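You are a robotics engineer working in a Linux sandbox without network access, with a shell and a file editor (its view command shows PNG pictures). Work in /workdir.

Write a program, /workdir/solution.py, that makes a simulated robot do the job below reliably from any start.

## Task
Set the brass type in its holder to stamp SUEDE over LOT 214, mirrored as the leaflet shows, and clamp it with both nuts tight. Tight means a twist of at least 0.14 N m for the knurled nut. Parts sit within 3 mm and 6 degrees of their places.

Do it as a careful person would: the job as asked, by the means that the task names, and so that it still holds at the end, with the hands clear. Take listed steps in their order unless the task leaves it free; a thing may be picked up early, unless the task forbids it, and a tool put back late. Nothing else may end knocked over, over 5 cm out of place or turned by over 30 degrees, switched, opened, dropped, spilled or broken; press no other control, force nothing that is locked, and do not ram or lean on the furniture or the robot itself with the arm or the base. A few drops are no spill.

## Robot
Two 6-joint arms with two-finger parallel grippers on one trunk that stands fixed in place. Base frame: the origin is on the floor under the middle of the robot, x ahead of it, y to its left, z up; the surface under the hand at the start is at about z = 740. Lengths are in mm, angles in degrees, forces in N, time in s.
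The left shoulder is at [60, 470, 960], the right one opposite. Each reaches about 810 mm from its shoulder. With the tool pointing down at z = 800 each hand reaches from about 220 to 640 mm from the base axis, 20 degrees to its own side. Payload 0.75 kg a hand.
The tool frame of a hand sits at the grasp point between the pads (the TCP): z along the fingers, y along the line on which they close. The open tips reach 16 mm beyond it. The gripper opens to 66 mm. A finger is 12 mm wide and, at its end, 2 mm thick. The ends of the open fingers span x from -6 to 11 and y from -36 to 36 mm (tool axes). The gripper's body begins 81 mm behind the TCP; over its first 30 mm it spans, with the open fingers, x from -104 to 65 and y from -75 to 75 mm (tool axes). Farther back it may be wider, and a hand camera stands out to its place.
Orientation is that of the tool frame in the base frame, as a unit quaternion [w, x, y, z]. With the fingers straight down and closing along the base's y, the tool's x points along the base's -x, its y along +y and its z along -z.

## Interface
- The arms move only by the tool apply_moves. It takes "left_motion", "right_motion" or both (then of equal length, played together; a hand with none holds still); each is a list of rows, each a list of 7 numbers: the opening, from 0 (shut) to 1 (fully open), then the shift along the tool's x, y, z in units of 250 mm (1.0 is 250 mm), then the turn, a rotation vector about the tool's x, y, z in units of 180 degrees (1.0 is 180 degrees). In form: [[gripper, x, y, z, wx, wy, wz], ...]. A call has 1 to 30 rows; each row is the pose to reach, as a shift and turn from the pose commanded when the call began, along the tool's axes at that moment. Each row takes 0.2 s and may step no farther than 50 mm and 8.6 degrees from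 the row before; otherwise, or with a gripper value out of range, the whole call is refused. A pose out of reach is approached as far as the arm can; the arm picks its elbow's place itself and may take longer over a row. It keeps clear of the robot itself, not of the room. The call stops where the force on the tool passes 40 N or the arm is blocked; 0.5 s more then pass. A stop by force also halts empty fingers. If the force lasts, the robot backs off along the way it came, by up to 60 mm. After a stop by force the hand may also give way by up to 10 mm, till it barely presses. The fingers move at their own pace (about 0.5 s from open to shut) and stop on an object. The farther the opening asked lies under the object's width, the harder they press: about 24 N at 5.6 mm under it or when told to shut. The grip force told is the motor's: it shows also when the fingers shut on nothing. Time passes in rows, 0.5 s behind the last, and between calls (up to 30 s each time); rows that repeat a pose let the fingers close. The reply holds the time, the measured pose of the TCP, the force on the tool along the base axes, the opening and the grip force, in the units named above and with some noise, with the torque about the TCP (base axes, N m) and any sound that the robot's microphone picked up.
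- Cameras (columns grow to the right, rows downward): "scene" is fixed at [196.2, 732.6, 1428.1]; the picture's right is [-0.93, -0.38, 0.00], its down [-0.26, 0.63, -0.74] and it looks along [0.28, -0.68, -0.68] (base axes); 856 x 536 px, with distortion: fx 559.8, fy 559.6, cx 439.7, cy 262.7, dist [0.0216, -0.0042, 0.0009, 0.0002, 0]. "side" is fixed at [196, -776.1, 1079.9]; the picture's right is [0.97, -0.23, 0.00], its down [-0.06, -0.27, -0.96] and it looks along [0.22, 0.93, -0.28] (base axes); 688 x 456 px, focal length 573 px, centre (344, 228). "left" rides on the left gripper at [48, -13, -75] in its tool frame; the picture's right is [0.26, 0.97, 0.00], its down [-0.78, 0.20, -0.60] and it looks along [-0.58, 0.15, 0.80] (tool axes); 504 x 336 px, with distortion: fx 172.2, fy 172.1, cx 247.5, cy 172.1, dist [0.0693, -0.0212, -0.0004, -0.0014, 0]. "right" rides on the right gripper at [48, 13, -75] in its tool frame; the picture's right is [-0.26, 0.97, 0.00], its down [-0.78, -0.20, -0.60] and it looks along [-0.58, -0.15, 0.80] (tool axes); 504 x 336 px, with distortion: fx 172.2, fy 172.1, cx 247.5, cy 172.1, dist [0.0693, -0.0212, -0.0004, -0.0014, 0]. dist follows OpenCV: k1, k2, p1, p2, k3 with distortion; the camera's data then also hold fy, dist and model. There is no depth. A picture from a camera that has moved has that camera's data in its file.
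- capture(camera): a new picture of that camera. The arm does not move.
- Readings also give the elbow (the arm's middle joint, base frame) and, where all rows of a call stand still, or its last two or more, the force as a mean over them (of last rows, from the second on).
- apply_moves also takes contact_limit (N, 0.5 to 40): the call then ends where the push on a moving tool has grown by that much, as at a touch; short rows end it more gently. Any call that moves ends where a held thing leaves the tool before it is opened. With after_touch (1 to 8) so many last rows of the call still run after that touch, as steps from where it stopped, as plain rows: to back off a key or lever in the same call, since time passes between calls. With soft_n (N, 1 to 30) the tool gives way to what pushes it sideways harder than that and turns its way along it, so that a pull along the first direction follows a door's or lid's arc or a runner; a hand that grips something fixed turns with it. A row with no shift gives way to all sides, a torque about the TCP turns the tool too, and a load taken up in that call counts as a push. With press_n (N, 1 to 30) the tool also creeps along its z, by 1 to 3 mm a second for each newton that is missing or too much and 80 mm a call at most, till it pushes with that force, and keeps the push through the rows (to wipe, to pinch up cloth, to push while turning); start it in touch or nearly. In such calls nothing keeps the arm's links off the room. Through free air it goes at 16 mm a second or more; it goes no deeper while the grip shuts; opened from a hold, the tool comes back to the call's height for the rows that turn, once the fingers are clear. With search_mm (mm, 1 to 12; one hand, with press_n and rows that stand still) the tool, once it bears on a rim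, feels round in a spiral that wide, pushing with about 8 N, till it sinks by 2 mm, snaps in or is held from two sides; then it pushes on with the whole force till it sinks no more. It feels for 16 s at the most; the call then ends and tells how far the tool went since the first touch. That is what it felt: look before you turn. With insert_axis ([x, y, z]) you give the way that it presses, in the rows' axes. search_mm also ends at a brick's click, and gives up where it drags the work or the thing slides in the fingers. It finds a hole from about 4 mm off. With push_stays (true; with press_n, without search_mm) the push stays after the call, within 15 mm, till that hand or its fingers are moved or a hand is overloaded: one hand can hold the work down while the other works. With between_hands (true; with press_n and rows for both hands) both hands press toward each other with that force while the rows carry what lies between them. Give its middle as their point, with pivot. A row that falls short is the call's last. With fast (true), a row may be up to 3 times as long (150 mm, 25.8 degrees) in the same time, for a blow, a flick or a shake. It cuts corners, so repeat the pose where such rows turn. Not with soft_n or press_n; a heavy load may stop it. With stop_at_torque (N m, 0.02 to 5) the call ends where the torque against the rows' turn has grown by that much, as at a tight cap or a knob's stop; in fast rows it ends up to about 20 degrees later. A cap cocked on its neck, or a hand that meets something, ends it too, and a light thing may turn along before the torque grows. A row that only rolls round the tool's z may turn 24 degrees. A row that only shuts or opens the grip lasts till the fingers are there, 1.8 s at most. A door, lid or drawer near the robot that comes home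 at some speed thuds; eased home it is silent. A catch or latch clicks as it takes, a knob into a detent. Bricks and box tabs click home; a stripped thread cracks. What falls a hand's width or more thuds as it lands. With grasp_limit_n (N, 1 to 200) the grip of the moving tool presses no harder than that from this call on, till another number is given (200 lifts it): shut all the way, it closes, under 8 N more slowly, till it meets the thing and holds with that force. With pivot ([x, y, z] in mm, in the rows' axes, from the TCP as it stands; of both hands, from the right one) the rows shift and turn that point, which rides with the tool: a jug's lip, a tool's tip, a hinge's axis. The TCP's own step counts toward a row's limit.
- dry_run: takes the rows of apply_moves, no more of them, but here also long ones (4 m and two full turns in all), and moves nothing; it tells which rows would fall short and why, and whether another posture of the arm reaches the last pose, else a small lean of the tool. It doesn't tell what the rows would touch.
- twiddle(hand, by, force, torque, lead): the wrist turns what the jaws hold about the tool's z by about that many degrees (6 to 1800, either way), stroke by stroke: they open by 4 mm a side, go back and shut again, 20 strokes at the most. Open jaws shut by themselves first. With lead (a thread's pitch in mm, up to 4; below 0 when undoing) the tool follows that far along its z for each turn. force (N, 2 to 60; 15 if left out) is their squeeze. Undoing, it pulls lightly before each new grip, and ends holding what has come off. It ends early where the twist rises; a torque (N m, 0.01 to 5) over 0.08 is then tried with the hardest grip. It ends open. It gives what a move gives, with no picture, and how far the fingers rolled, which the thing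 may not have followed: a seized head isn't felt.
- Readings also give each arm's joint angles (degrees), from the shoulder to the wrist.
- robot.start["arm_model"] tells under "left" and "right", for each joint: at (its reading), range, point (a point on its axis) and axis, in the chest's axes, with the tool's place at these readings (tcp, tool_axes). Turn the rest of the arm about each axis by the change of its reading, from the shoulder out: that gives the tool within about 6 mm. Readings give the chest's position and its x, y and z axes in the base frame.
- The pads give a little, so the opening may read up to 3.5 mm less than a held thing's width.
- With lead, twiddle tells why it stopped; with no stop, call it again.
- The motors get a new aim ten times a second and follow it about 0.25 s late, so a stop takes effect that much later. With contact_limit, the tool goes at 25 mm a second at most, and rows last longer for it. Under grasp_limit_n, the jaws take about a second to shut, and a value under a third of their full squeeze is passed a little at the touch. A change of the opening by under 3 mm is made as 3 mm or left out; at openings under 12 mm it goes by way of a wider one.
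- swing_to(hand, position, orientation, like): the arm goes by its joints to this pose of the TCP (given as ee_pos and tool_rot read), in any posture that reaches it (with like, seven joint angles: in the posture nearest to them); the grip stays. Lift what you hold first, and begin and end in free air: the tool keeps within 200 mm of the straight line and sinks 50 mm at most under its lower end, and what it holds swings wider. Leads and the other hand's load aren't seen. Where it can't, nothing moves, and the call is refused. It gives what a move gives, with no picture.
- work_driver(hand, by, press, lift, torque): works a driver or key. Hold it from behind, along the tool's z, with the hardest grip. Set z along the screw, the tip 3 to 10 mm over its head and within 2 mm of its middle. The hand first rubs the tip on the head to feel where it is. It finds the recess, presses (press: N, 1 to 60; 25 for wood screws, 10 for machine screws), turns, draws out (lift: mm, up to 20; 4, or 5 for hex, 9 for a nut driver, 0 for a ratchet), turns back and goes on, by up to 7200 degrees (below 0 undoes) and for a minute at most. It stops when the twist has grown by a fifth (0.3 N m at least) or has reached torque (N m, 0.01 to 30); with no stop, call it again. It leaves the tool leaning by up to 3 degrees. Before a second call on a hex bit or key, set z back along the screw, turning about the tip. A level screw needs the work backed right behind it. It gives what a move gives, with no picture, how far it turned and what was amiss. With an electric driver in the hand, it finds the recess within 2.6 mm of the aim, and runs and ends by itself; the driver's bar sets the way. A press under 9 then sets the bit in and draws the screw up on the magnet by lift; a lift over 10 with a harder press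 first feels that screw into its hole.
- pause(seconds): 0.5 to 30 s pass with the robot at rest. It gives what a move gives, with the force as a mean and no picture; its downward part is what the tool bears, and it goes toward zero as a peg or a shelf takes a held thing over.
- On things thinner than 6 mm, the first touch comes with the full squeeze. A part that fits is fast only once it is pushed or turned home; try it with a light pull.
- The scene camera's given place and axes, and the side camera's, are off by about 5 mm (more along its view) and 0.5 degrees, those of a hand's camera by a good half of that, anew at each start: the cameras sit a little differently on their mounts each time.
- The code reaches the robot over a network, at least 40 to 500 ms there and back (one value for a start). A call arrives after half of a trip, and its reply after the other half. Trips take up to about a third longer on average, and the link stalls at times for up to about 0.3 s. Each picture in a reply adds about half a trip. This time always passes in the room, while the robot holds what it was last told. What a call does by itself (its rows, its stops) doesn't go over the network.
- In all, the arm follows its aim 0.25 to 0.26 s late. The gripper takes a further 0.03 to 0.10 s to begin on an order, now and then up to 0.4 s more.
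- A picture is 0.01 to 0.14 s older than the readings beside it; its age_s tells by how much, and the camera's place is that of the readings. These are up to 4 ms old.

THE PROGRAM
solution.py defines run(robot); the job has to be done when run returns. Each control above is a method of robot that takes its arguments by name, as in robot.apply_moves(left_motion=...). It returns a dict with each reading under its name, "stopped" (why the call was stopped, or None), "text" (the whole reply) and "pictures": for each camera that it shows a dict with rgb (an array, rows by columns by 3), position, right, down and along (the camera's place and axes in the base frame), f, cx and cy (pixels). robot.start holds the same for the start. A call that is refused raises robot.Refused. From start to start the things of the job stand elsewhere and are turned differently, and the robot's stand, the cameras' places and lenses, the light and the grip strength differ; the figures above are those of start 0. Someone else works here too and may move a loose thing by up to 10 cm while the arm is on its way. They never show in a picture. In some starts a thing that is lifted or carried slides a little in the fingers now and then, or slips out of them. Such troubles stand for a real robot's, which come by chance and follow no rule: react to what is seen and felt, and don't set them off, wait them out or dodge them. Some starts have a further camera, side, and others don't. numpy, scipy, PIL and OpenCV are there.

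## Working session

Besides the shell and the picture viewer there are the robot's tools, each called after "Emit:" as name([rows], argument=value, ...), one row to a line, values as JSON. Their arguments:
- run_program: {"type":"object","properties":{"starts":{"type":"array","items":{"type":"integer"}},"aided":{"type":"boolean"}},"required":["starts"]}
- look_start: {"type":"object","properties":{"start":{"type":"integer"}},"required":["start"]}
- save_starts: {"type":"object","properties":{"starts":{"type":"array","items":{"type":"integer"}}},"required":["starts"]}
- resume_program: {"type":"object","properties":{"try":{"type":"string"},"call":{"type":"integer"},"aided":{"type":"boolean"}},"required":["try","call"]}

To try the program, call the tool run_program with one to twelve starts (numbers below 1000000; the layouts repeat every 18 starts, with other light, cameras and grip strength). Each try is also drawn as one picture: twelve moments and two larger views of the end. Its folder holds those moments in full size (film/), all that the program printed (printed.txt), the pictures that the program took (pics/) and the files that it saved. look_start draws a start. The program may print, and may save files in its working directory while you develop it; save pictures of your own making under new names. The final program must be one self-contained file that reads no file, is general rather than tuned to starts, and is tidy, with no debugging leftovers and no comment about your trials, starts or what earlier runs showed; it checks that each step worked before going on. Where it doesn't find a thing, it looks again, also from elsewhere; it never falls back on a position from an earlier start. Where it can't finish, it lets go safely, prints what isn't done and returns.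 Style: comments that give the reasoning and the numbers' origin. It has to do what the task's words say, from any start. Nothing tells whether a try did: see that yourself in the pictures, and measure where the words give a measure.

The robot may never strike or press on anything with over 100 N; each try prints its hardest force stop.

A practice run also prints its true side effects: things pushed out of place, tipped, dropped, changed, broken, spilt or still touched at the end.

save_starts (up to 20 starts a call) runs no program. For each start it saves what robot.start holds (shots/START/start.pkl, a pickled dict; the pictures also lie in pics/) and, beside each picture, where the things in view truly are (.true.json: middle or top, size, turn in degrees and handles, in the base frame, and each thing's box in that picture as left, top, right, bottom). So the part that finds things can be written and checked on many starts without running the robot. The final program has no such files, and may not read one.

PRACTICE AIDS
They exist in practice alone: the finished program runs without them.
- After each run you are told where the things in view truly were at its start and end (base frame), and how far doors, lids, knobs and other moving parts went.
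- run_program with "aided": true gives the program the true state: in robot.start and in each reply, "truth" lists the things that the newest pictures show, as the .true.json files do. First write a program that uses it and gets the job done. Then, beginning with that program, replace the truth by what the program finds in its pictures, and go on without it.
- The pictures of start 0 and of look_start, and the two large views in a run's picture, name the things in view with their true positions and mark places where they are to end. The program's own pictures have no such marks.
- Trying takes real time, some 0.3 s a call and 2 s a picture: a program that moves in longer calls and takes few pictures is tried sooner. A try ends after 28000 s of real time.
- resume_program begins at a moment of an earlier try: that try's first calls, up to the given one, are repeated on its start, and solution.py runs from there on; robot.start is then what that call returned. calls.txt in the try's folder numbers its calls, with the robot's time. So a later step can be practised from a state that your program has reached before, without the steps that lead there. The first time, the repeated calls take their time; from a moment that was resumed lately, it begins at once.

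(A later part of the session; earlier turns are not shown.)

```bash
cd /workdir && cat src/10_util.py src/20_camera.py src/25_hand.py
```

```text
import functools
import itertools

import cv2
import numpy as np
from scipy import ndimage
from scipy.spatial.transform import Rotation

rad, deg, norm = np.radians, np.degrees, np.linalg.norm
X, Y, Z = np.eye(3)
DOWN = np.diag([-1.0, 1.0, -1.0])   # fingers down, closing along y
MAT_Z = 740.0                       # the mat's top defines the height of all that is measured


class Trouble(Exception):
    """A step did not work out; the caller looks again and tries another way."""


# ---------------------------------------------------------------- poses (4 x 4 matrices, mm)

def turn(vector):
    return cv2.Rodrigues(np.asarray(vector, float))[0]


def turn_of(R):
    return Rotation.from_matrix(R).as_rotvec()


def about(axis, degrees):
    return turn(np.asarray(axis, float) * rad(degrees))


def pose(p=(0, 0, 0), R=None):
    T = np.eye(4)
    T[:3, 3] = p
    if R is not None:
        T[:3, :3] = R
    return T


def inv(T):
    return pose(-T[:3, :3].T @ T[:3, 3], T[:3, :3].T)


def apply(T, points):
    return np.asarray(points, float) @ T[:3, :3].T + T[:3, 3]


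def shifted(T, by):
    return pose(T[:3, 3] + by, T[:3, :3])


def between(A, B, share):
    R = turn(turn_of(B[:3, :3] @ A[:3, :3].T) * share) @ A[:3, :3]
    return pose(A[:3, 3] + share * (B[:3, 3] - A[:3, 3]), R)


def angle(A, B):
    """Degrees between the orientations of two poses."""
    return deg(np.arccos(np.clip((np.sum(A[:3, :3] * B[:3, :3]) - 1) / 2, -1, 1)))


def tilt(T):
    return deg(np.arccos(np.clip(T[2, 2], -1, 1)))


def yaw(T):
    return deg(np.arctan2(T[1, 0] - T[0, 1], T[0, 0] + T[1, 1]))


def unit(v):
    return v / np.maximum(norm(v, axis=-1, keepdims=True), 1e-9)


def wrap(value, period):
    return (value + period / 2) % period - period / 2


def nearest_rotation(M):
    u, _, v = np.linalg.svd(M)
    return u @ v


# ---------------------------------------------------------------- pictures

MAT_COLOUR = np.array([0.82, 1.0, 1.23])    # the blue mat's r : g : b under neutral light


def white_balance(rgb):
    """Gains that give the mat, the one large blue thing in view, its neutral colour."""
    c = cv2.GaussianBlur(rgb, (0, 0), 1.5).reshape(-1, 3) + 1.0
    c = c[(c[:, 2] > 1.08 * c[:, 0]) & (c[:, 2] > 1.03 * c[:, 1]) & (c[:, 2] > 50)]
    if len(c) < 500:
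        return np.ones(3)
    blueness = c[:, 2] / c[:, 0]
    c = c[blueness > np.percentile(blueness, 40)]
    return MAT_COLOUR / np.median(c / c[:, 1:2], axis=0)


def is_mat(rgb):
    r, g, b = cv2.split(cv2.GaussianBlur(rgb, (0, 0), 1.5) + 4)
    return (b > 1.22 * r) & (b > 1.09 * g) & (g > 1.08 * r) & (b > 35) & (b < 1.55 * g)


def ramp(value, none, full):
    return np.clip((value - none) / (full - none), 0, 1)


def colour_classes(rgb):
    """How much each pixel looks like each material (0 to 1); brightness counts from the mat's."""
    mat = is_mat(rgb)
    r, g, b = cv2.split(cv2.GaussianBlur(rgb, (0, 0), 0.6) + 6)
    light = r + g + b
    light /= np.median(light[mat]) if mat.sum() > 500 else 330
    yellow, tint = (g - b) / g, abs(b - r) / g
    gold = ramp(yellow, 0.3, 0.42) * ramp(r / g, 0.85, 0.95) * ramp(r / g, 1.7, 1.5)
    classes = dict(
        mat=mat, gold=gold, red=ramp(r / g, 1.5, 1.9), blue=ramp(b / g, 1.33, 1.45),
        brass=np.maximum(gold, ramp(light, 0.9, 0.7) * ramp(b / r, 1.15, 1.0)),
        black=ramp(light, 0.85, 0.6) * ramp(tint, 0.4, 0.25) * ramp(yellow, 0.2, 0.1),
        grey=ramp(light, 0.8, 1.1) * ramp(tint, 0.28, 0.16),
        wood=ramp(light, 0.9, 1.2) * ramp(yellow, 0.08, 0.14) * ramp(r / g, 1.03, 1.08))
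    return {name: (255 * share).astype(np.uint8) for name, share in classes.items()}


def sample(image, uv):
    """The image's values at pixel positions of any shape (..., 2)."""
    flat = uv.reshape(-1, 2).astype(np.float32)
    grid = np.resize(flat, (len(flat) // 1024 + 1, 1024, 2))    # remap limits the side lengths
    out = cv2.remap(image, grid, None, cv2.INTER_LINEAR, borderMode=cv2.BORDER_REPLICATE)
    return out.reshape(-1, *image.shape[2:])[:len(flat)].reshape(uv.shape[:-1] + image.shape[2:])


class View:
    """A colour-balanced picture with the pose T of its camera."""

    def __init__(self, picture, gains):
        self.rgb = (picture["rgb"] * gains).astype(np.float32)
        self.tone = np.sqrt(self.rgb)                               # evens out dark and bright edges
        self.classes = colour_classes(self.rgb)
        axes = np.array([picture["right"], picture["down"], picture["along"]], float).T
        self.T = pose(picture["position"], nearest_rotation(axes))
        self.f = np.array([picture["f"], picture.get("fy", picture["f"])], float)
        self.c = np.array([picture["cx"], picture["cy"]]) - 0.5     # to array indices
        self.dist = np.array(picture.get("dist", np.zeros(5)), float)
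        self.clear = np.ones(self.rgb.shape[:2], np.float32)        # 0 where the fingers are

    @property
    def eye(self):
        return self.T[:3, 3]

    def pixels(self, points):
        c = (np.asarray(points, float) - self.eye) @ self.T[:3, :3]
        z = np.maximum(c[..., 2], 1e-3)
        x, y = np.clip(c[..., 0] / z, -20, 20), np.clip(c[..., 1] / z, -20, 20)
        r2 = np.minimum(x * x + y * y, 3.4)     # the lens model folds back beyond the corners
        k1, k2, p1, p2, k3 = self.dist
        g = 1 + r2 * (k1 + r2 * (k2 + r2 * k3))
        u = x * g + 2 * p1 * x * y + p2 * (r2 + 2 * x * x)
        v = y * g + 2 * p2 * x * y + p1 * (r2 + 2 * y * y)
        return np.stack([u, v], -1) * self.f + self.c

    def rays(self, uv):
        """Directions of sight in the camera's own axes."""
        K = np.array([[self.f[0], 0, self.c[0]], [0, self.f[1], self.c[1]], [0, 0, 1]])
        xy = cv2.undistortPointsIter(np.asarray(uv, float).reshape(-1, 1, 2), K, self.dist,
                                     None, None, (cv2.TERM_CRITERIA_COUNT, 20, 0))
        return np.c_[xy[:, 0], np.ones(len(xy))]

    def sees(self, uv):
        height, width = self.clear.shape
        inside = (uv > 2).all(-1) & (uv[..., 0] < width - 3) & (uv[..., 1] < height - 3)
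        return inside & (sample(self.clear, uv) > 0.99)


def grid_ridges(view):
    """Sub-pixel points on the mat's light lines: position, normal and strength."""
    grey = np.log(view.rgb @ np.float32([0.4, 0.4, 0.2]) + 8)
    x, sigma = np.arange(-5.0, 6), 1.15
    bell = np.exp(-x * x / 2 / sigma ** 2)
    bell /= bell.sum()
    second = (x * x / sigma ** 4 - 1 / sigma ** 2) * bell
    kernels = bell, x / sigma ** 2 * bell, second - second.sum() * bell
    gx, gy, gxx, gyy, gxy = (cv2.sepFilter2D(grey, -1, kernels[i], kernels[j])
                             for i, j in ((1, 0), (0, 1), (2, 0), (0, 2), (1, 1)))
    mean, spread = (gxx + gyy) / 2, np.hypot((gxx - gyy) / 2, gxy)
    strength = np.maximum(spread - mean, 1e-6)
    keep = ndimage.minimum_filter(is_mat(view.rgb) & (view.clear > 0), 5, mode="constant")
    a = 0.5 * np.arctan2(cv2.GaussianBlur(-2 * gxy * strength * keep, (0, 0), 1.2),
                         cv2.GaussianBlur((gyy - gxx) * strength * keep, (0, 0), 1.2))
    normal = np.stack([np.cos(a), np.sin(a)], -1)
    offset = normal * ((gx * normal[..., 0] + gy * normal[..., 1]) / strength)[..., None]
    keep &= (strength > 0.012) & (abs(offset) < 0.6).all(-1) & (abs(mean + spread) < 0.4 * strength)
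    return np.argwhere(keep)[:, ::-1] + offset[keep], normal[keep], strength[keep]


def locate_on_grid(view, rough):
    """The camera's true pose from the mat's 10 mm grid, or None.

    Every fifth line is bolder, so x and y are known modulo 50 mm. With `rough`, view.T may be
    off by several degrees and 15 mm; else by about a degree and 3 mm.
    """
    uv, normal, strength = grid_ridges(view)
    if len(uv) < 400:
        return None
    R, height = view.T[:3, :3], view.eye[2] - MAT_Z
    ray = view.rays(uv)
    keep = (unit(ray) @ R[2] < -0.45) & (norm(ray[:, :2], axis=1) < 1.5)
    if keep.sum() < 400:
        return None
    uv, normal, strength, ray = uv[keep], normal[keep], strength[keep], ray[keep]
    across = view.rays(uv + normal)
    plane = unit(np.cross(ray, view.rays(uv + normal[:, ::-1] * [-1, 1])))

    # Each line lies along x or y, which gives a first orientation and tells the two apart.
    for _ in range(25 if rough else 1):
        n = plane @ R.T
        along = (abs(n[:, 1]) < abs(n[:, 0])).astype(int)
        skew = n[np.arange(len(n)), along]
        if rough:
            J, w = np.cross(n, np.eye(3)[along]), strength ** 2 / (1 + (skew / 0.2) ** 2) ** 2
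            R = turn(-np.linalg.solve((J.T * w) @ J + 1e-9 * np.eye(3), J.T @ (w * skew))) @ R
    axis, rows, straight = 1 - along, np.arange(len(uv)), abs(skew) < 0.25

    # Height and phase are the strongest 10 mm period in the patch that shows both families best.
    d = ray @ R.T
    slope, ground = d[rows, axis] / -d[:, 2], d[:, :2] / -d[:, 2:] * height
    w = straight * strength * unit(d)[:, 2] ** 2
    seeds = ground[::25]
    support = [np.exp(-((seeds[:, None] - ground[axis == a]) ** 2).sum(2) / 2450) @ w[axis == a]
               for a in (0, 1)]
    distance = norm(ground - seeds[np.argmax(np.minimum(*support))], axis=1)
    w = w * np.exp(-distance ** 2 / 3200)
    heights = height + np.linspace(-1, 1, 101) * (25 if rough else 5)
    waves = np.array([np.exp(0.2j * np.pi * np.outer(heights, slope[axis == a])) @ w[axis == a]
                      for a in (0, 1)])
    best = np.argmax(abs(waves).sum(0))
    eye = np.r_[-np.angle(waves[:, best]) * 5 / np.pi, heights[best]]

    # Gauss-Newton on the distances to the nearest lines, growing outward from that patch.
    for radius, scale in ((40, 2), (40, 1.5), (50, 1), (65, 1), (80, 0.8), (100, 0.8), (130, 0.7),
                          (170, 0.6), (250, 0.5), (400, 0.5), (400, 0.4), (400, 0.4)):
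        d, d_across = ray @ R.T, across @ R.T
        slope = d[rows, axis] / -d[:, 2]
        mm_per_px = abs(eye[2] * (d_across[rows, axis] / -d_across[:, 2] - slope)) + 1e-6
        place = eye[axis] + eye[2] * slope
        line = np.round(place / 10)
        miss = (place - 10 * line) / mm_per_px
        gradient = (np.eye(3)[axis] + slope[:, None] * Z) * eye[2] / -d[:, 2:]
        J = np.c_[axis == 0, axis == 1, slope, np.cross(d, gradient)] / mm_per_px[:, None]
        usable = straight & (mm_per_px < 2)
        w = usable * (distance < radius) * np.minimum(strength / np.median(strength), 2)
        w = w / (1 + (miss / scale) ** 2) ** 2
        H = (J.T * w) @ J + np.diag([1e-3] * 3 + [1e3] * 3)
        step = -np.linalg.solve(H, J.T @ (w * miss))
        eye, R = eye + step[:3], turn(step[3:]) @ R
    fits = usable & (abs(miss) < 0.5)
    if (fits.sum() < 400 or strength[fits].sum() < 0.8 * strength[usable].sum()
            or 0.3 * np.sqrt(np.diag(np.linalg.inv(H))[:3]).max() > 0.3):
        return None
    if not rough:
        return pose(np.r_[view.eye[:2] + wrap(eye[:2] - view.eye[:2], 10), MAT_Z + eye[2]], R)
    for a in (0, 1):
        groups = [strength[fits & (axis == a) & (line % 5 == k)] for k in range(5)]
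        bold = np.array([g.mean() if len(g) > 10 else 0 for g in groups])
        if bold.min() == 0 or bold.max() < 1.15 * np.sort(bold)[-2]:
            return None
        eye[a] -= 10 * np.argmax(bold)
    return pose(eye + MAT_Z * Z, R)



# ---------------------------------------------------------------- the hand's shape

TIP = 16.0          # the fingertips lie this far beyond the TCP
PAD_X = 2.0         # and the middle of their 10 mm width this far along the tool's x


def finger_points(gap, heights, across=4):
    """Points on both fingers (side, height over the tip, ...), as the hand cameras show them.

    A finger is a wedge that grows wider and thicker from its tip; its inner face leans outward.
    """
    d = np.asarray(heights, float)[:, None, None]
    x = PAD_X + np.linspace(-1, 1, across)[:, None] * (5.3 + 0.29 * d)
    y = gap / 2 + np.concatenate([0.075 * d, np.minimum(2 + 0.42 * d, 31)], -1)
    points = np.stack(np.broadcast_arrays(x, y, TIP - d), -1).reshape(len(d), -1, 3)
    return np.array([points, points * [1, -1, 1]])


def mask_fingers(view, tool, gap):
    hidden = np.zeros(view.clear.shape, np.uint8)
    for finger in apply(tool, finger_points(gap, np.r_[-0.7, 4:82:4], 6)):
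        for pair in zip(finger, finger[1:]):
            points = np.vstack(pair)
            points = points[(points - view.eye) @ view.T[:3, 2] > 4]
            if len(points) > 2:
                cv2.fillConvexPoly(hidden, cv2.convexHull(view.pixels(points).astype(np.int32)), 1)
    view.clear = 1 - cv2.dilate(hidden, np.ones((3, 3))).astype(np.float32)


def box_points(x0, x1, y0, y1, z0, z1, spacing=14):
    """Points on a box's lower face and up its sides."""
    x, y, z = (np.linspace(a, b, int((b - a) / spacing) + 2) for a, b in ((x0, x1), (y0, y1), (z0, z1)))
    return np.array([p for p in itertools.product(x, y, z)
                     if (p[2] == z1) + (p[0] in (x0, x1)) + (p[1] in (y0, y1)) + (p[2] == z1) > 1])


# Rail, motor, camera and wrist, as the other hand's camera shows them.
PALM = np.vstack([box_points(-40, 28, -80, 80, -112, -67), box_points(-106, -38, -28, 28, -135, -81),
                  box_points(26, 65, -28, 28, -95, -60), box_points(-40, 40, -40, 40, -230, -112, 40)])


def hand_points(gap):
    """Points on the hand, and how much more room than the fingertips each should be given."""
    fingers = finger_points(gap, [0, 2, 4, 6, 8, 10, 12, 15, 18, 22, 27, 33, 40, 48, 58, 70]).reshape(-1, 3)
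    points = np.vstack([fingers, PALM])
    return points, np.clip((-10 - points[:, 2]) / 10, 0, 6)
```

```bash
cd /workdir && cat src/30_arm.py
```

```text
# ---------------------------------------------------------------- the arm

# From arm_model: upper arm (300 mm long, cranked by 59.55), forearm, wrist to TCP.
UPPER, CRANK, FOREARM, HAND = 305.85, np.arctan2(59.55, 300), 300.0, 199.8
# Joints: heading, shoulder, elbow, forearm roll, wrist pitch, wrist roll. These limits stay
# inside the real ones, and off the stretched elbow and the straight wrist.
LOWEST, HIGHEST = rad([-150, -40, 29, -100, 14, -168]), rad([150, 67.5, 165, 100, 120, 168])
OPEN = 66.0


def joint_frames(shoulder, q):
    """Tool pose, and each joint's axis and a point on it."""
    heading = turn(Z * q[0])
    elbow = shoulder + heading @ [np.sin(q[1] + CRANK), 0, np.cos(q[1] + CRANK)] * UPPER
    fore = heading @ turn(Y * (q[1] + q[2] - np.pi / 2))
    wrist = elbow + fore[:, 0] * FOREARM
    hand = fore @ turn(X * q[3]) @ turn(Y * q[4])
    R = (hand @ turn(X * q[5]))[:, ::-1] * [-1, 1, 1]
    axes = np.array([Z, heading[:, 1], heading[:, 1], fore[:, 0], hand[:, 1], hand[:, 0]])
    points = np.array([shoulder, shoulder, elbow, wrist, wrist, wrist])
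    return pose(wrist + hand[:, 0] * HAND, R), axes, points


def solve_joints(shoulder, T):
    """Elbow-up joint angles for tool poses (..., 4, 4); NaN where out of reach."""
    R = T[..., :3, :3]
    wrist = T[..., :3, 3] - R[..., 2] * HAND - shoulder
    out, span = norm(wrist[..., :2], axis=-1), norm(wrist, axis=-1)
    cosine = (UPPER ** 2 + span ** 2 - FOREARM ** 2) / (2 * UPPER * span)
    upper = np.arctan2(out, wrist[..., 2]) - np.arccos(np.where(cosine < 1, cosine, np.nan))
    fore = np.arctan2(out - UPPER * np.sin(upper), wrist[..., 2] - UPPER * np.cos(upper))
    heading = np.arctan2(wrist[..., 1], wrist[..., 0])
    c, s = np.cos(heading), np.sin(heading)
    ahead = np.stack([c * np.sin(fore), s * np.sin(fore), np.cos(fore)], -1)
    side = np.stack([-s, c, 0 * c], -1)
    M = np.stack([ahead, side, np.cross(ahead, side)], -2) @ R
    return np.stack([heading, upper - CRANK, fore - upper + CRANK,
                     np.arctan2(M[..., 1, 2], -M[..., 2, 2]), np.arccos(M[..., 0, 2].clip(-1, 1)),
                     np.arctan2(M[..., 0, 1], -M[..., 0, 0])], -1)


def weight_torques(q):
    """Rough gravity torque on each joint (N m), for links of 0.8, 0.7 and 0.9 kg."""
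    q1, q2, q3, q4 = (q[..., j] for j in range(1, 5))
    level, steep = np.sin(q1 + q2), -np.cos(q1 + q2)
    hand = 0.79 * (level * np.cos(q4) - steep * np.cos(q3) * np.sin(q4))
    elbow = 3.68 * level + hand
    return np.stack([0 * q1, 6.0 * np.sin(q1 + CRANK) + elbow, elbow,
                     -0.79 * level * np.sin(q3) * np.sin(q4),
                     0.79 * (level * np.cos(q3) * np.cos(q4) - steep * np.sin(q4)), 0 * q1], -1)


class Arm:
    """One arm with its camera. Poses are true ones, in the frame of the mat's grid.

    The readings differ from the truth by joint offsets, wrist sag, the camera's seat and the
    grid's phase; all are fitted to the camera poses that the grid gives.
    """

    # Unknowns and their expected sizes: 6 joint offsets, wrist sag (per N m), the camera's
    # turn and shift on its seat, the shoulder's shift against the grid.
    SPREAD = np.r_[rad([0.7, 0.5, 0.5, 3, 3, 3, 0.1, 0.3, 0.3, 0.3]), 3.5, 3.5, 3.5, 30, 30, 1.5]
    TYPICAL = np.r_[np.zeros(6), rad(-0.2), np.zeros(9)]

    def __init__(self, robot, name):
        self.robot, self.name = robot, name
        self.side = 1.0 if name == "left" else -1.0
        start = robot.start
        model, chest = start["arm_model"][name], np.array(start["chest position"], float)
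        self.shoulder = np.round(chest) + model["point"][1]
        self.gains = white_balance(start["pictures"][name]["rgb"])
        # The camera's nominal seat, as the robot's description gives it.
        right, along = [0.2561 * self.side, 0.9667, 0], [-0.5768, 0.153 * self.side, 0.8024]
        self.seat = pose([48.1, -12.8 * self.side, -74.2],
                         nearest_rotation(np.array([right, np.cross(along, right), along]).T))
        self.fit, self.sightings = self.TYPICAL.copy(), []
        self.drift = np.zeros(3)        # what the last close picture left unexplained
        self.bias = np.zeros((2, 6))    # learnt corrections of the friction band's two edges
        self.opening = OPEN
        self.take(start)
        self.command = self.nominal(self.q - self.band(self.q).mean(0))

    # ---- kinematics and calibration

    def nominal(self, q):
        return joint_frames(self.shoulder, q)[0]

    def joint_errors(self, q):
        return self.fit[:6] + self.fit[6] * weight_torques(q) * [0, 0, 0, 1, 1, 0]

    def tool_at(self, q):
        return shifted(self.nominal(q + self.joint_errors(q)), self.fit[13:] + self.drift)

    @property
    def tool(self):
        return self.tool_at(self.q)

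    @property
    def camera(self):
        """The camera's true pose in the tool frame."""
        return pose(self.seat[:3, 3] + self.fit[10:13], turn(self.fit[7:10]) @ self.seat[:3, :3])

    def joints_for(self, T):
        q = solve_joints(self.shoulder + self.fit[13:] + self.drift, T)
        return q - self.joint_errors(q)

    def slack(self, T):
        """Degrees left to the nearest joint limit at tool poses T; negative if out of reach."""
        q = self.joints_for(T)
        return np.nan_to_num(deg(np.minimum(q - LOWEST, HIGHEST - q).min(-1)), nan=-99)

    def calibrate(self):
        """Robust least squares over the sightings, to about 0.3 mm and 0.1 degrees each."""
        self.drift = np.zeros(3)
        precision = np.r_[np.full(3, 1 / 0.3), np.full(3, 1 / rad(0.1))]
        for scale in (1e3, 10, 4, 3) if len(self.sightings) < 12 else (3,):
            H, g = np.diag(self.SPREAD ** -2), (self.TYPICAL - self.fit) / self.SPREAD ** 2
            for q, seen in self.sightings[-40:]:
                T, axes, points = joint_frames(self.shoulder + self.fit[13:], q + self.joint_errors(q))
                C, J = T @ self.camera, np.zeros((6, 16))
                J[:, :6] = np.c_[np.cross(axes, C[:3, 3] - points), axes].T
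                J[:, 6] = J[:, 3:5] @ weight_torques(q)[3:5]
                J[3:, 7:10] = J[:3, 10:13] = T[:3, :3]
                J[:3, 13:] = np.eye(3)
                miss = np.r_[wrap(seen[:3, 3] - C[:3, 3], 50), turn_of(seen[:3, :3] @ C[:3, :3].T)]
                J, miss = J * precision[:, None], miss * precision
                w = 1 / (1 + miss @ miss / 6 / scale ** 2)
                H, g = H + w * J.T @ J, g + w * J.T @ miss
            self.fit = self.fit + np.linalg.solve(H, g)

    def look(self):
        """Takes a picture, locates it on the grid if it can, and learns from that."""
        view = View(self.robot.capture(camera=self.name)["pictures"][self.name], self.gains)
        self.q = solve_joints(self.shoulder, view.T @ inv(self.seat))
        view.q, view.arm = self.q, self
        view.T = self.tool @ self.camera
        mask_fingers(view, self.tool, self.gap)
        rough = len(self.sightings) < 6
        view.located = locate_on_grid(view, rough)
        if view.located is not None:
            self.sightings.append((self.q, view.located))
            self.calibrate()
        self.place(view)
        self.drift = self.drift + (view.T @ inv(self.camera) - self.tool)[:3, 3]
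        return view

    def place(self, view):
        """Gives the view its best known pose."""
        view.T = self.tool_at(view.q) @ self.camera
        if view.located is not None:
            view.T = pose(view.eye + wrap(view.located[:3, 3] - view.eye, 50), view.located[:3, :3])

    # ---- readings

    def take(self, reply):
        """Joint angles come in steps of 0.1 degrees; the finer TCP reading sharpens them."""
        self.reply = reply
        self.gap = reply[self.name + "_finger_gap"]
        q = rad(np.delete(reply[self.name + "_joint angles"], 2)) * np.where(
            [1, 0, 0, 1, 0, 1], -self.side, 1)
        T, axes, points = joint_frames(self.shoulder, q)
        w, x, y, z = reply[self.name + "_tool_rot"]
        miss = np.r_[reply[self.name + "_ee_pos"] - T[:3, 3],
                     turn_of(Rotation.from_quat([x, y, z, w]).as_matrix() @ T[:3, :3].T)]
        precision = np.r_[np.full(3, rad(0.04) / 0.05), np.ones(3)]
        J = np.c_[np.cross(axes, T[:3, 3] - points), axes].T * precision[:, None]
        self.q = q + np.linalg.solve(J.T @ J + np.eye(6), J.T @ (miss * precision))

    # ---- motion

    def band(self, q):
        """Where each joint rests against its aim after rising and after falling.

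        Friction and sag both grow with the load; the figures (degrees, and degrees per N m)
        are a line fit to the readings after free moves.
        """
        load = weight_torques(q)
        return self.bias + rad([[-0.17, -0.51, -0.57, -0.11, -0.17, -0.2]
                                + load * [0, 0.11, 0.18, 0.65, 0.4, 0],
                                [0.15, 0.51, 0.36, 0.14, 0.2, 0.14]
                                + load * [0, 0.28, 0.11, 0.65, 0.4, 0]])

    def aim_for(self, q, way):
        """The command that brings the joints to q, `way` being +1, -1 or 0 (at ease) for each."""
        low, high = self.band(q)
        return self.nominal(q - (low + high) / 2 + way * (high - low) / 2)

    def send(self, commands, opening=None, hold=0, **options):
        """Plays commanded poses as rows, splitting those that step too far."""
        if opening is not None:
            self.opening = float(np.clip(opening, 0, OPEN))
        rows, last = [], self.command
        for T in commands:
            parts = int(max(norm(T[:3, 3] - last[:3, 3]) / 48, angle(T, last) / 8.2)) + 1
            rows += [between(last, T, (k + 1) / parts) for k in range(parts)]
            last = T
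        rows += [last] * hold
        for first in range(0, len(rows), 30):
            steps = [inv(self.command) @ T for T in rows[first:first + 30]]
            motion = np.round([[self.opening / OPEN, *T[:3, 3] / 250, *turn_of(T[:3, :3]) / np.pi]
                               for T in steps], 4)
            self.take(self.robot.apply_moves(**{self.name + "_motion": motion.tolist()}, **options))
            self.command = self.command @ pose(motion[-1, 1:4] * 250, turn(motion[-1, 4:] * np.pi))
            if self.reply["stopped"]:
                self.forget_command()
                raise Trouble(f"the {self.name} arm was stopped: {self.reply['stopped']}")

    def forget_command(self):
        """The command is not told after a stop, so take it to be where the arm is at ease."""
        self.command = self.aim_for(self.q, 0)

    def follow(self, path, opening=None, ease=True, free=True, **options):
        """Goes through joint positions, one a row, leading each joint by its friction.

        With `ease` the aim ends in the middle of the friction band, where nothing creeps.
        """
        path = np.vstack([self.q, path])
        ways = np.clip(np.diff(path, axis=0) / rad(0.04), -1, 1)
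        commands = [self.aim_for(q, way) for q, way in zip(path, [ways[0], *ways])]
        if ease:
            commands += [commands[-1], commands[-1], self.aim_for(path[-1], 0)]
        self.send(commands, opening, **options)
        if free:
            self.learn(self.q - path[-1], ways[-1] * (abs(path[-1] - path[0]) > rad(0.3)))

    def learn(self, miss, way):
        """Shifts the band toward what was seen: mostly the edge in use, the other one less."""
        miss = np.clip(miss, -rad(1), rad(1)) * abs(way)
        self.bias += miss * np.where([way > 0, way < 0], 0.35, 0.2)

    def swing_path(self, start, end):
        """A straight line in joint space, at up to 35 mm and 7 degrees a row."""
        way = norm((self.tool_at(start) - self.tool_at(end))[:3, 3])
        rows = int(max(way / 35, deg(abs(end - start)).max() / 7)) + 1
        return start + np.outer(np.r_[np.arange(1, rows) / rows, 1 - 0.2 / rows, 1], end - start)

    def line_path(self, start, end, step):
        """A straight line between tool poses, at `step` mm a row; NaN where out of reach."""
        rows = int(max(norm((end - start)[:3, 3]) / step, angle(start, end) / 5)) + 1
        return self.joints_for(np.array([between(start, end, (k + 1) / rows) for k in range(rows)]))

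    def swing(self, q, opening=None, **options):
        self.follow(self.swing_path(self.q, q), opening, **options)

    def line(self, T, opening=None, step=12.0, **options):
        path = self.line_path(self.tool, T, step)
        if np.isnan(path).any():
            raise Trouble("a straight move leaves the arm's reach")
        self.follow(path, opening, **options)

    def settle(self, T, within=0.6, axes=(0, 1, 2)):
        """Repeats a short move until the readings agree with it."""
        for _ in range(3):
            if norm((self.tool - T)[list(axes), 3]) < within and angle(self.tool, T) < 0.6:
                return
            self.line(T)

    def grip(self, opening):
        self.send([], opening, hold=4)

    def resync(self):
        """In free air: an absolute move, after which the commanded pose is known again."""
        self.bias[:] = 0
        T = self.aim_for(self.q, 0)
        x, y, z, w = Rotation.from_matrix(T[:3, :3]).as_quat().tolist()
        self.take(self.robot.swing_to(hand=self.name, position=T[:3, 3].tolist(),
                                      orientation=[w, x, y, z],
                                      like=self.reply[self.name + "_joint angles"]))
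        self.command = T
```

```bash
cd /workdir && cat src/40_shapes.py src/45_fit.py src/50_find.py
```

```text
# ---------------------------------------------------------------- shapes

def outline_marks(outline, z, spacing):
    """Points along a closed outline at height z, each with the outline's direction there."""
    corners = np.c_[outline, np.full(len(outline), z)]
    return np.vstack([line_marks(a, b, spacing) for a, b in zip(corners, np.roll(corners, -1, 0))])


def line_marks(a, b, spacing):
    a, b = np.asarray(a, float), np.asarray(b, float)
    count = max(round(norm(b - a) / spacing), 1)
    return np.c_[a + np.outer((np.arange(count) + 0.5) / count, b - a), [unit(b - a)] * count]


def rectangle(x0, x1, y0, y1):
    return np.array([[x0, y0], [x1, y0], [x1, y1], [x0, y1]], float)


def circle(diameter, x=0.0, y=0.0, corners=20):
    a = np.arange(corners) * 2 * np.pi / corners
    return np.c_[x + np.cos(a) * diameter / 2, y + np.sin(a) * diameter / 2]


class Prism:
    """A convex outline (anticlockwise) drawn up from z0 to z1."""

    def __init__(self, outline, z0, z1):
        self.outline, self.z0, self.z1 = outline, z0, z1
        self.corners = np.vstack([np.c_[outline, np.full(len(outline), z)] for z in (z0, z1)])
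        sides = unit(np.roll(outline, -1, 0) - outline)[:, ::-1] * [1, -1]
        self.normals = np.vstack([np.c_[sides, np.zeros(len(sides))], Z, -Z])
        self.offsets = (self.corners @ self.normals.T).max(0)

    def edges(self, spacing):
        uprights = self.outline if len(self.outline) == 4 else []
        return np.vstack([outline_marks(self.outline, z, spacing) for z in (self.z0, self.z1)]
                         + [line_marks([*c, self.z0], [*c, self.z1], spacing) for c in uprights])

    def distance(self, points):
        """Beyond the nearest face; negative inside."""
        return (points @ self.normals.T - self.offsets).max(-1)

    def hides(self, points, eye):
        """Whether the lines of sight from the eye to the points pass through the solid."""
        room, rate = self.offsets - 0.15 - points @ self.normals.T, (eye - points) @ self.normals.T
        reach = room / np.where(abs(rate) < 1e-9, 1e-9, rate)
        return np.where(rate < 0, reach, 0).max(1) < np.where(rate >= 0, reach, 1).min(1)


class Shape:
    """Convex parts, and marks (point and direction) on the edges that a picture shows."""

    def __init__(self, parts, marks):
        self.parts, self.marks = parts, np.vstack(marks)
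        self.corners = np.vstack([part.corners for part in parts])

    def distance(self, points):
        return np.min([part.distance(points) for part in self.parts], axis=0)

    def hides(self, points, eye):
        return np.any([part.hides(points, eye) for part in self.parts], axis=0)


def box(x0, x1, y0, y1, z0, z1):
    return Prism(rectangle(x0, x1, y0, y1), z0, z1)


# Each sort's width (mm) and its mirrored glyph, traced from close pictures: outlines in tenths
# of a mm about the middle of the face, holes after a "/". B and 7 are spares, known only so
# that they are not taken for something else.
SORTS = {
    "S": (20, "-13,67 -41,56 -42,26 -19,36 -4,40 12,37 16,30 8,21 -21,6 -39,-8 -47,-25 -48,-37 "
              "-40,-52 -25,-62 0,-68 18,-67 46,-54 46,-22 21,-38 7,-42 -9,-40 -15,-32 -7,-20 "
              "24,-4 40,9 47,23 48,35 41,49 28,59 11,66"),
    "U": (22, "-70,67 -70,-17 -68,-32 -55,-50 -28,-64 0,-67 28,-64 55,-50 68,-32 70,-17 70,67 "
              "38,67 37,-21 28,-34 0,-40 -28,-34 -37,-21 -38,67"),
    "E": (19, "49,67 -49,67 -49,40 15,40 15,13 -47,13 -47,-12 15,-12 15,-41 -50,-41 -50,-67 49,-67"),
    "D": (22, "75,67 3,67 -22,62 -48,50 -64,36 -75,11 -75,-11 -62,-38 -43,-54 -17,-64 10,-67 75,-67"
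              "/41,40 -4,39 -26,31 -41,12 -41,-12 -26,-30 -2,-39 41,-41"),
    "L": (15, "51,67 17,67 17,-41 -52,-41 -52,-67 51,-67"),
    "O": (18, "0,67 -30,62 -54,48 -70,26 -76,0 -70,-26 -54,-48 -30,-62 0,-67 30,-62 54,-48 70,-26 "
              "76,0 70,26 54,48 30,62/0,41 -23,35 -40,20 -46,0 -40,-20 -23,-35 0,-41 23,-35 40,-20 "
              "46,0 40,20 23,35"),
    "T": (16, "-67,67 -67,41 -17,41 -17,-67 17,-67 17,41 67,41 67,67"),
    "2": (15, "50,54 24,66 1,67 -15,63 -34,50 -43,30 -41,11 -31,-10 -6,-41 -53,-41 -53,-67 55,-67 "
              "55,-58 8,-10 -5,7 -8,18 -5,32 8,38 24,36 50,19"),
    "1": (12, "-18,67 -18,-67 18,-67 18,67"),
    "4": (17, "-41,67 -41,0 -57,-2 -57,-27 -41,-28 -41,-67 -6,-67 -6,-28 58,-27 58,-11 -23,67"
              "/-7,14 7,-1 -7,-1"),
    "B": (21, "57,67 -5,67 -22,64 -40,51 -46,35 -38,8 -54,-7 -59,-26 -52,-48 -36,-60 -12,-67 57,-67"
              "/24,-12 -12,-12 -24,-26 -15,-39 24,-41/24,40 -3,40 -12,28 -2,15 24,14"),
    "7": (15, "-54,67 -54,59 17,-67 47,-56 -8,41 54,41 54,67"),
}
GLYPHS = {name: [np.array([p.split(",") for p in loop.split()], float) / 10
                 for loop in outlines.split("/")] for name, (_, outlines) in SORTS.items()}
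WIDTH = {"spacer": 9, **{name: width for name, (width, _) in SORTS.items()}}

# All further sizes were measured in pictures located on the grid.
BODY, FOOT, FOOT_HEIGHT, FACE = 16.0, 22.0, 7.8, 12.7       # FACE: glyph over a type's middle
NUT, NUT_HEIGHT = 22.0, 9.0
BAR_WIDTH, BAR_HEIGHT, STUD_X, STUD_HEIGHT = 20.6, 5.0, 82.0, 14.0
HOLDER_TOP, POCKET_END, POCKET_DEPTH, ROW_Y = MAT_Z + 23.7, 51.7, 8.0, 19.3
BOARD_TOP = MAT_Z + 10


def piece_shape(width, bottom, top, glyph=()):
    """A body on a wider foot, x along the row. Bevels make it look 0.2 mm smaller all round."""
    x, body, foot, step = width / 2 - 0.2, BODY / 2 - 0.2, FOOT / 2 - 0.2, bottom + FOOT_HEIGHT
    parts = [box(-x, x, -foot, foot, bottom, step), box(-x, x, -body, body, step, top)]
    marks = np.vstack([part.edges(1.8) for part in parts])
    marks = marks[(abs(marks[:, 2] - step) > 0.01) | (abs(marks[:, 1]) > body - 0.01)]
    return Shape(parts, [marks] + [outline_marks(loop, FACE, 0.9) for loop in glyph])


def nut_shape():
    disc = Prism(circle(NUT - 0.4), -NUT_HEIGHT / 2, NUT_HEIGHT / 2)
    return Shape([disc], [disc.edges(1.8)] + [outline_marks(circle(6.2), z, 1) for z in (disc.z0, disc.z1)])


def bar_shape():
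    bar = box(-95, 95, -BAR_WIDTH / 2, BAR_WIDTH / 2, -BAR_HEIGHT / 2, BAR_HEIGHT / 2)
    return Shape([bar], [bar.edges(4)] + [outline_marks(circle(7, x), bar.z1, 1) for x in (-STUD_X, STUD_X)])


def holder_shape():
    """Origin on top, between the studs; the red stripe lies toward -y."""
    block = box(-98, 98, -45.7, 39.5, MAT_Z - HOLDER_TOP, 0)
    studs = [Prism(circle(5.6, x, corners=12), 0, STUD_HEIGHT) for x in (-STUD_X, STUD_X)]
    marks = [outline_marks(block.outline, 0, 4), outline_marks(rectangle(-40, 40, -42.7, -35.7), 0.3, 1.5)]
    marks += [outline_marks(rectangle(-POCKET_END, POCKET_END, y - 11.75, y + 11.75), 0, 4)
              for y in (-ROW_Y, ROW_Y)]
    return Shape([block] + studs, marks + [outline_marks(stud.outline, stud.z1, 2) for stud in studs])


SHAPES = {name: piece_shape(WIDTH[name], -13, 10.6, GLYPHS[name]) for name in SORTS}
SHAPES.update(spacer=piece_shape(9, -10, 9.8), nut=nut_shape(), bar=bar_shape(), holder=holder_shape())
BLANKS = {width: piece_shape(width, -13, 10.6) for width in (12, 15, 17, 19, 22)}


class Thing:
    """A shape at a pose. A type whose glyph has not been read yet is named "type"."""

    def __init__(self, name, T, shape=None, score=1.0):
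        self.name, self.T, self.shape, self.score = name, T, shape or SHAPES[name], score

    @property
    def at(self):
        return self.T[:3, 3]

    @property
    def corners(self):
        return apply(self.T, self.shape.corners)

    def distance(self, points):
        return self.shape.distance(apply(inv(self.T), points))

    def hides(self, points, eye):
        return self.shape.hides(apply(inv(self.T), points), apply(inv(self.T), eye))

    def beside(self, xy):
        """How far points lie outside its outline from above; negative inside."""
        outline = Prism(cv2.convexHull(np.float32(self.corners[:, :2]))[:, 0].astype(float), 0, 1)
        return (xy @ outline.normals[:-2, :2].T - outline.offsets[:-2]).max(-1)


# ---------------------------------------------------------------- fitting shapes to pictures

def edge_offsets(view, shape, T, reach):
    """For each visible mark: how far the strongest nearby edge lies from it (px), how clear
    that edge is (0 to 1), the mark's place, and its pixel shift per mm of movement."""
    marks = shape.marks[~shape.hides(shape.marks[:, :3], apply(inv(T), view.eye))]
    points = apply(T, marks[:, :3])
    uv = view.pixels(points)
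    keep = view.sees(uv)
    points, uv, marks = points[keep], uv[keep], marks[keep]
    if len(points) < 4:
        return np.zeros(0), np.zeros(0), np.zeros((0, 3)), np.zeros((0, 3))
    shifts = (view.pixels(points[:, None] + 0.1 * np.eye(3)) - uv[:, None]) / 0.1
    along = unit(np.einsum("ni,nij->nj", marks[:, 3:] @ T[:3, :3].T, shifts))
    normal = along[:, ::-1] * [1, -1]
    steps = np.arange(-reach - 1.5, reach + 1.6, 0.5)
    line = uv[:, None] + steps[:, None] * normal[:, None]
    colour = sum(sample(view.tone, line + k * along[:, None]) for k in (-1, 0, 1)) / 3
    contrast = norm(colour[:, 4:] - colour[:, :-4], axis=-1) * view.sees(line[:, 2:-2])
    steps, middle = steps[3:-3], contrast[:, 1:-1]
    peaks = middle * (middle >= contrast[:, :-2]) * (middle >= contrast[:, 2:])
    best = np.argmax(peaks * np.exp(-(steps / reach) ** 2), axis=1)
    rows = np.arange(len(best))
    before, top, after = (contrast[rows, best + k] for k in range(3))
    offset = steps[best] + 0.25 * (before - after) / np.minimum(before - 2 * top + after, -1e-6)
    clarity = peaks[rows, best] ** 2 / (peaks[rows, best] ** 2 + 2.0 ** 2)
    return offset.clip(-reach, reach), clarity, points, np.einsum("nij,nj->ni", shifts, normal)


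# How far a pose may be off: mm along three axes, then degrees about them.
FLAT, LOOSE = (4, 4, 0.1, 0.1, 0.1, 12), (4, 4, 3, 12, 12, 12)


def refine(views, shape, T, freedom, reaches=(6, 5, 4, 3, 2, 2), axes=None):
    """Moves a shape onto the edges in the views; returns its pose and how well they match.

    `freedom` counts in the shape's own axes unless others are given.
    """
    start, R = T, T[:3, :3] if axes is None else axes
    spread = np.maximum(np.r_[freedom[:3], rad(freedom[3:])], 1e-5)
    for reach in reaches:
        offset, clarity, points, gain = map(np.concatenate, zip(
            *(edge_offsets(view, shape, T, reach) for view in views)))
        if len(offset) < 10:
            return start, 0.0
        J = np.c_[gain @ R, np.cross(points - T[:3, 3], gain) @ R]
        moved = np.r_[(T - start)[:3, 3] @ R, turn_of(T[:3, :3] @ start[:3, :3].T) @ R]
        step = np.zeros(6)
        for _ in range(3):
            w = clarity / (1 + ((offset - J @ step) / (0.4 * reach)) ** 2) ** 2
            step = np.linalg.solve((J.T * w) @ J + np.diag(spread ** -2),
                                   J.T @ (w * offset) - moved / spread ** 2)
        T = pose(T[:3, 3] + R @ step[:3], turn(R @ step[3:]) @ T[:3, :3])
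    return T, np.mean(clarity * np.exp(-(offset - J @ step) ** 2 / 1.5))


# ---------------------------------------------------------------- finding things from above

class Plan:
    """A raster over the table; rows run along y, columns along x."""

    def __init__(self, low, high, cell):
        self.cell = cell
        self.xy = np.stack(np.meshgrid(*(np.arange(a, b, cell) for a, b in zip(low, high))), -1)

    def at_height(self, z):
        return np.dstack([self.xy, np.full(self.xy.shape[:2], z)])

    def painted(self, views, material, z, screen=None):
        """The share of a material at height z; near and steep views count most."""
        points, total, weight = self.at_height(z), 0, 1e-12
        for view in views:
            uv, sight = view.pixels(points), view.eye - points
            w = view.sees(uv) * (100 * sight[..., 2] / (sight ** 2).sum(-1)) ** 4
            if screen:
                w *= ~screen.hides(points.reshape(-1, 3), view.eye).reshape(w.shape)
            total, weight = total + w * sample(view.classes[material], uv), weight + w
        return (total / weight / 255).astype(np.float32)

    def mean_over(self, shares, outline):
        """For each cell, the mean of the shares within an outline about it."""
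        half = int(abs(outline).max() / self.cell) + 1
        kernel = np.zeros((2 * half + 1, 2 * half + 1), np.uint8)
        cv2.fillPoly(kernel, [np.int32((outline / self.cell + half) * 16)], 1, shift=4)
        return cv2.filter2D(shares, -1, np.float32(kernel / kernel.sum()), borderType=cv2.BORDER_CONSTANT)

    def best_place(self, patches, yaws, allowed, z):
        """The pose at which patches (shares, weight, x0, x1, y0, y1) sum highest, and that sum."""
        best = -np.inf, None
        for degrees in yaws:
            R = about(Z, degrees)
            score = allowed * sum(weight * self.mean_over(shares, rectangle(*span) @ R[:2, :2].T)
                                  for shares, weight, *span in patches)
            if score.max() > best[0]:
                best = score.max(), pose([*self.xy.reshape(-1, 2)[score.argmax()], z], R)
        return best[::-1]

    def spots(self, layers, allowed, least):
        """Places, best first, where a patch the size of a piece stands out in one of the layers."""
        score = 0
        for shares in layers:
            inner, middle, outer = (self.mean_over(shares, circle(d)) for d in (16, 40, 50))
            score = np.maximum(score, inner - (outer * 50 ** 2 - middle * 40 ** 2) / (50 ** 2 - 40 ** 2))
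        score = cv2.GaussianBlur(score, (0, 0), 3 / self.cell)
        peaks = allowed & (score > least) & (score == ndimage.maximum_filter(score, int(24 / self.cell)))
        return list(self.xy[peaks][np.argsort(-score[peaks])])


def windows(image, size):
    """All size x size cuts of a square image, one to a row, and each one's offset in cells."""
    cuts = np.lib.stride_tricks.sliding_window_view(image, (size, size))
    steps = np.arange(len(cuts)) - (len(cuts) - 1) / 2
    return np.float32(cuts.reshape(-1, size * size)), np.stack(np.meshgrid(steps, steps), -1).reshape(-1, 2)


def square(size, cell):
    steps = (np.arange(size) - (size - 1) / 2) * cell
    return np.dstack([*np.meshgrid(steps, steps), np.zeros((size, size))])


# ---- types, by their glyphs

def face_picture(views, T, size, cell):
    """How pale the plane of a type's face is, averaged over the views that show it."""
    points, total, weight = apply(T, square(size, cell) + FACE * Z), 0, 1e-9
    for view in views:
        uv, sight = view.pixels(points), view.eye - T[:3, 3]
        w = view.sees(uv) * max(100 * sight @ T[:3, 2] / (sight @ sight), 0) ** 4
        total, weight = total + w * (sample(view.rgb, uv) @ [0, 1, -0.6]), weight + w
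    return total / weight


@functools.lru_cache(None)
def stencil(name, degrees, size, cell):
    """A glyph with zero mean and unit norm over its face, and that face."""
    R, drawn = about(Z, degrees)[:2, :2], []
    for loops in (GLYPHS[name], [rectangle(0.9 - WIDTH[name] / 2, WIDTH[name] / 2 - 0.9, -7.3, 7.3)]):
        fine = np.zeros((6 * size, 6 * size), np.float32)
        cv2.fillPoly(fine, [np.int32((loop @ R.T / cell + size / 2) * 6) for loop in loops], 1)
        drawn.append(cv2.resize(cv2.GaussianBlur(fine, (0, 0), 2 / cell), (size, size),
                                interpolation=cv2.INTER_AREA).ravel())
    glyph, face = drawn[0], np.float32(drawn[1] > 0.5)
    return unit((glyph - glyph @ face / face.sum()) * face), face


def likeness(cuts, choices, size, cell):
    """Correlation of each cut with each (name, degrees); faint pictures count less."""
    glyphs, faces = (np.array(a).T for a in zip(*(stencil(*c, size, cell) for c in choices)))
    area = faces.sum(0)
    return cuts @ glyphs / np.sqrt(cuts ** 2 @ faces - (cuts @ faces) ** 2 / area + 5 ** 2 * area)


def glyph_match(views, name, T):
    return likeness(face_picture(views, T, 56, 0.4).reshape(1, -1), [(name, 0)], 56, 0.4).item()


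def read_face(views, T, yaws, freedom):
    """The type whose face lies in the plane of T's and within 9 mm of it, scored by its glyph."""
    choices = [(name, degrees) for name in SORTS for degrees in yaws]
    cuts, offsets = windows(face_picture(views, T, 56, 0.75), 32)
    scores = likeness(cuts, choices, 32, 0.75)
    found = []
    for k in np.argsort(-scores.max(0))[:6]:
        name, degrees = choices[k]
        guess = T @ pose([*offsets[scores[:, k].argmax()] * 0.75, 0], about(Z, degrees))
        for flip in (0, 180) if name == "S" else (0,):      # an S nearly fits upside down
            fitted = refine(views, SHAPES[name], guess @ pose(R=about(Z, flip)), freedom, (3, 2, 2, 2))[0]
            found.append(Thing(name, fitted, score=glyph_match(views, name, fitted)))
    return max(found, key=lambda thing: thing.score)


# ---- anything in any posture, by its outline

def resting_ups(shape):
    """The directions, in its own axes, that point up when a shape lies on a flat top."""
    if len(shape.parts) == 1:
        return [Z, X]
    foot, body = shape.parts
    return [Z, X, unit(np.array([0, body.z1 - foot.z1, -(FOOT - BODY) / 2])), -Z]


def resting(shape, up, xy, ground, degrees=0):
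    """The pose with that direction up and the lowest point on the ground."""
    axis = np.cross(up, Z) if abs(up[2]) < 0.999 else X
    R = about(Z, degrees) @ turn(unit(axis) * np.arccos(np.clip(up[2], -1, 1)))
    return pose([*xy, ground - (shape.corners @ up).min()], R)


def leaning_ups(shape):
    """Further directions, about 22 degrees apart; a half turn about z changes no outline."""
    if len(shape.parts) == 1:
        return [about(Y, a) @ Z for a in (22, 45, 68)]
    return [about(Z, b) @ about(Y, a) @ Z for a, count in ((22, 3), (45, 6), (68, 8), (90, 8), (112, 8), (135, 4))
            for b in np.arange(count) * 180 / count]


def outline_scores(views, shape, material, poses):
    """How well each pose's outline, shifted by up to 10 mm, covers the material; and the shifts."""
    centre, size, cell, scores = poses[0][:3, 3], 48, 1.25, 0
    corners = [np.array([apply(T, part.corners) for T in poses]) for part in shape.parts]
    bar = 0.3 if material == "grey" else 0.5        # the spacer's sides mirror the mat
    for view in views:
        uv, eye = view.pixels(square(size + 16, cell) + centre), view.eye - centre
        shares = (sample(view.classes[material], uv) / 255 - bar) * view.sees(uv)
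        cuts, offsets = windows(shares * unit(eye)[2], size)
        drawn = np.zeros((len(poses), size, size), np.uint8)
        for part in corners:
            sight = part - view.eye
            flat = (eye[:2] - sight[..., :2] * eye[2] / sight[..., 2:]) / cell + (size - 1) / 2
            for canvas, points in zip(drawn, np.int32(flat * 16)):
                cv2.fillConvexPoly(canvas, cv2.convexHull(points), 1, shift=4)
        scores = scores + cuts @ np.float32(drawn.reshape(len(poses), -1).T)
    return scores, offsets * cell


def find_posture(views, name, xy, grounds):
    """A nut, the spacer or an unread type near xy, however it lies; scored by its edges."""
    shapes = list(BLANKS.values()) if name == "type" else [SHAPES[name]]
    material = {"type": "brass", "spacer": "grey", "nut": "black"}[name]
    typical, found = shapes[len(shapes) // 2], []
    for ups, keep in ((resting_ups(typical), 5), (leaning_ups(typical), 4)):
        level = len(ups) == len(resting_ups(typical))
        poses = [resting(typical, up, xy, ground, degrees)
                 for ground in grounds for up in ups for degrees in range(0, 360, 15)]
        scores, offsets = outline_scores(views, typical, material, poses)
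        chosen = []
        for k in np.argsort(-scores.max(0)):
            guess = shifted(poses[k], [*offsets[scores[:, k].argmax()], 0])
            if all(abs(guess[:3, :3] - T[:3, :3])[:, 2].max() > 0.3 or abs(guess[2, 3] - T[2, 3]) > 8
                   or (name != "nut" and abs(guess[:3, 0] @ T[:3, 0]) < 0.92) for T in chosen):
                chosen.append(guess)
                if len(chosen) == keep:
                    break
        for guess, shape in itertools.product(chosen, shapes):
            up = guess[2, :3]
            guess = shifted(guess, Z * ((typical.corners @ up).min() - (shape.corners @ up).min()))
            T, score = refine(views, shape, guess, FLAT if level else LOOSE, axes=np.eye(3))
            found.append(Thing(name, T, shape, score * (1 if level else 0.85)))
    return max(found, key=lambda thing: thing.score)
```

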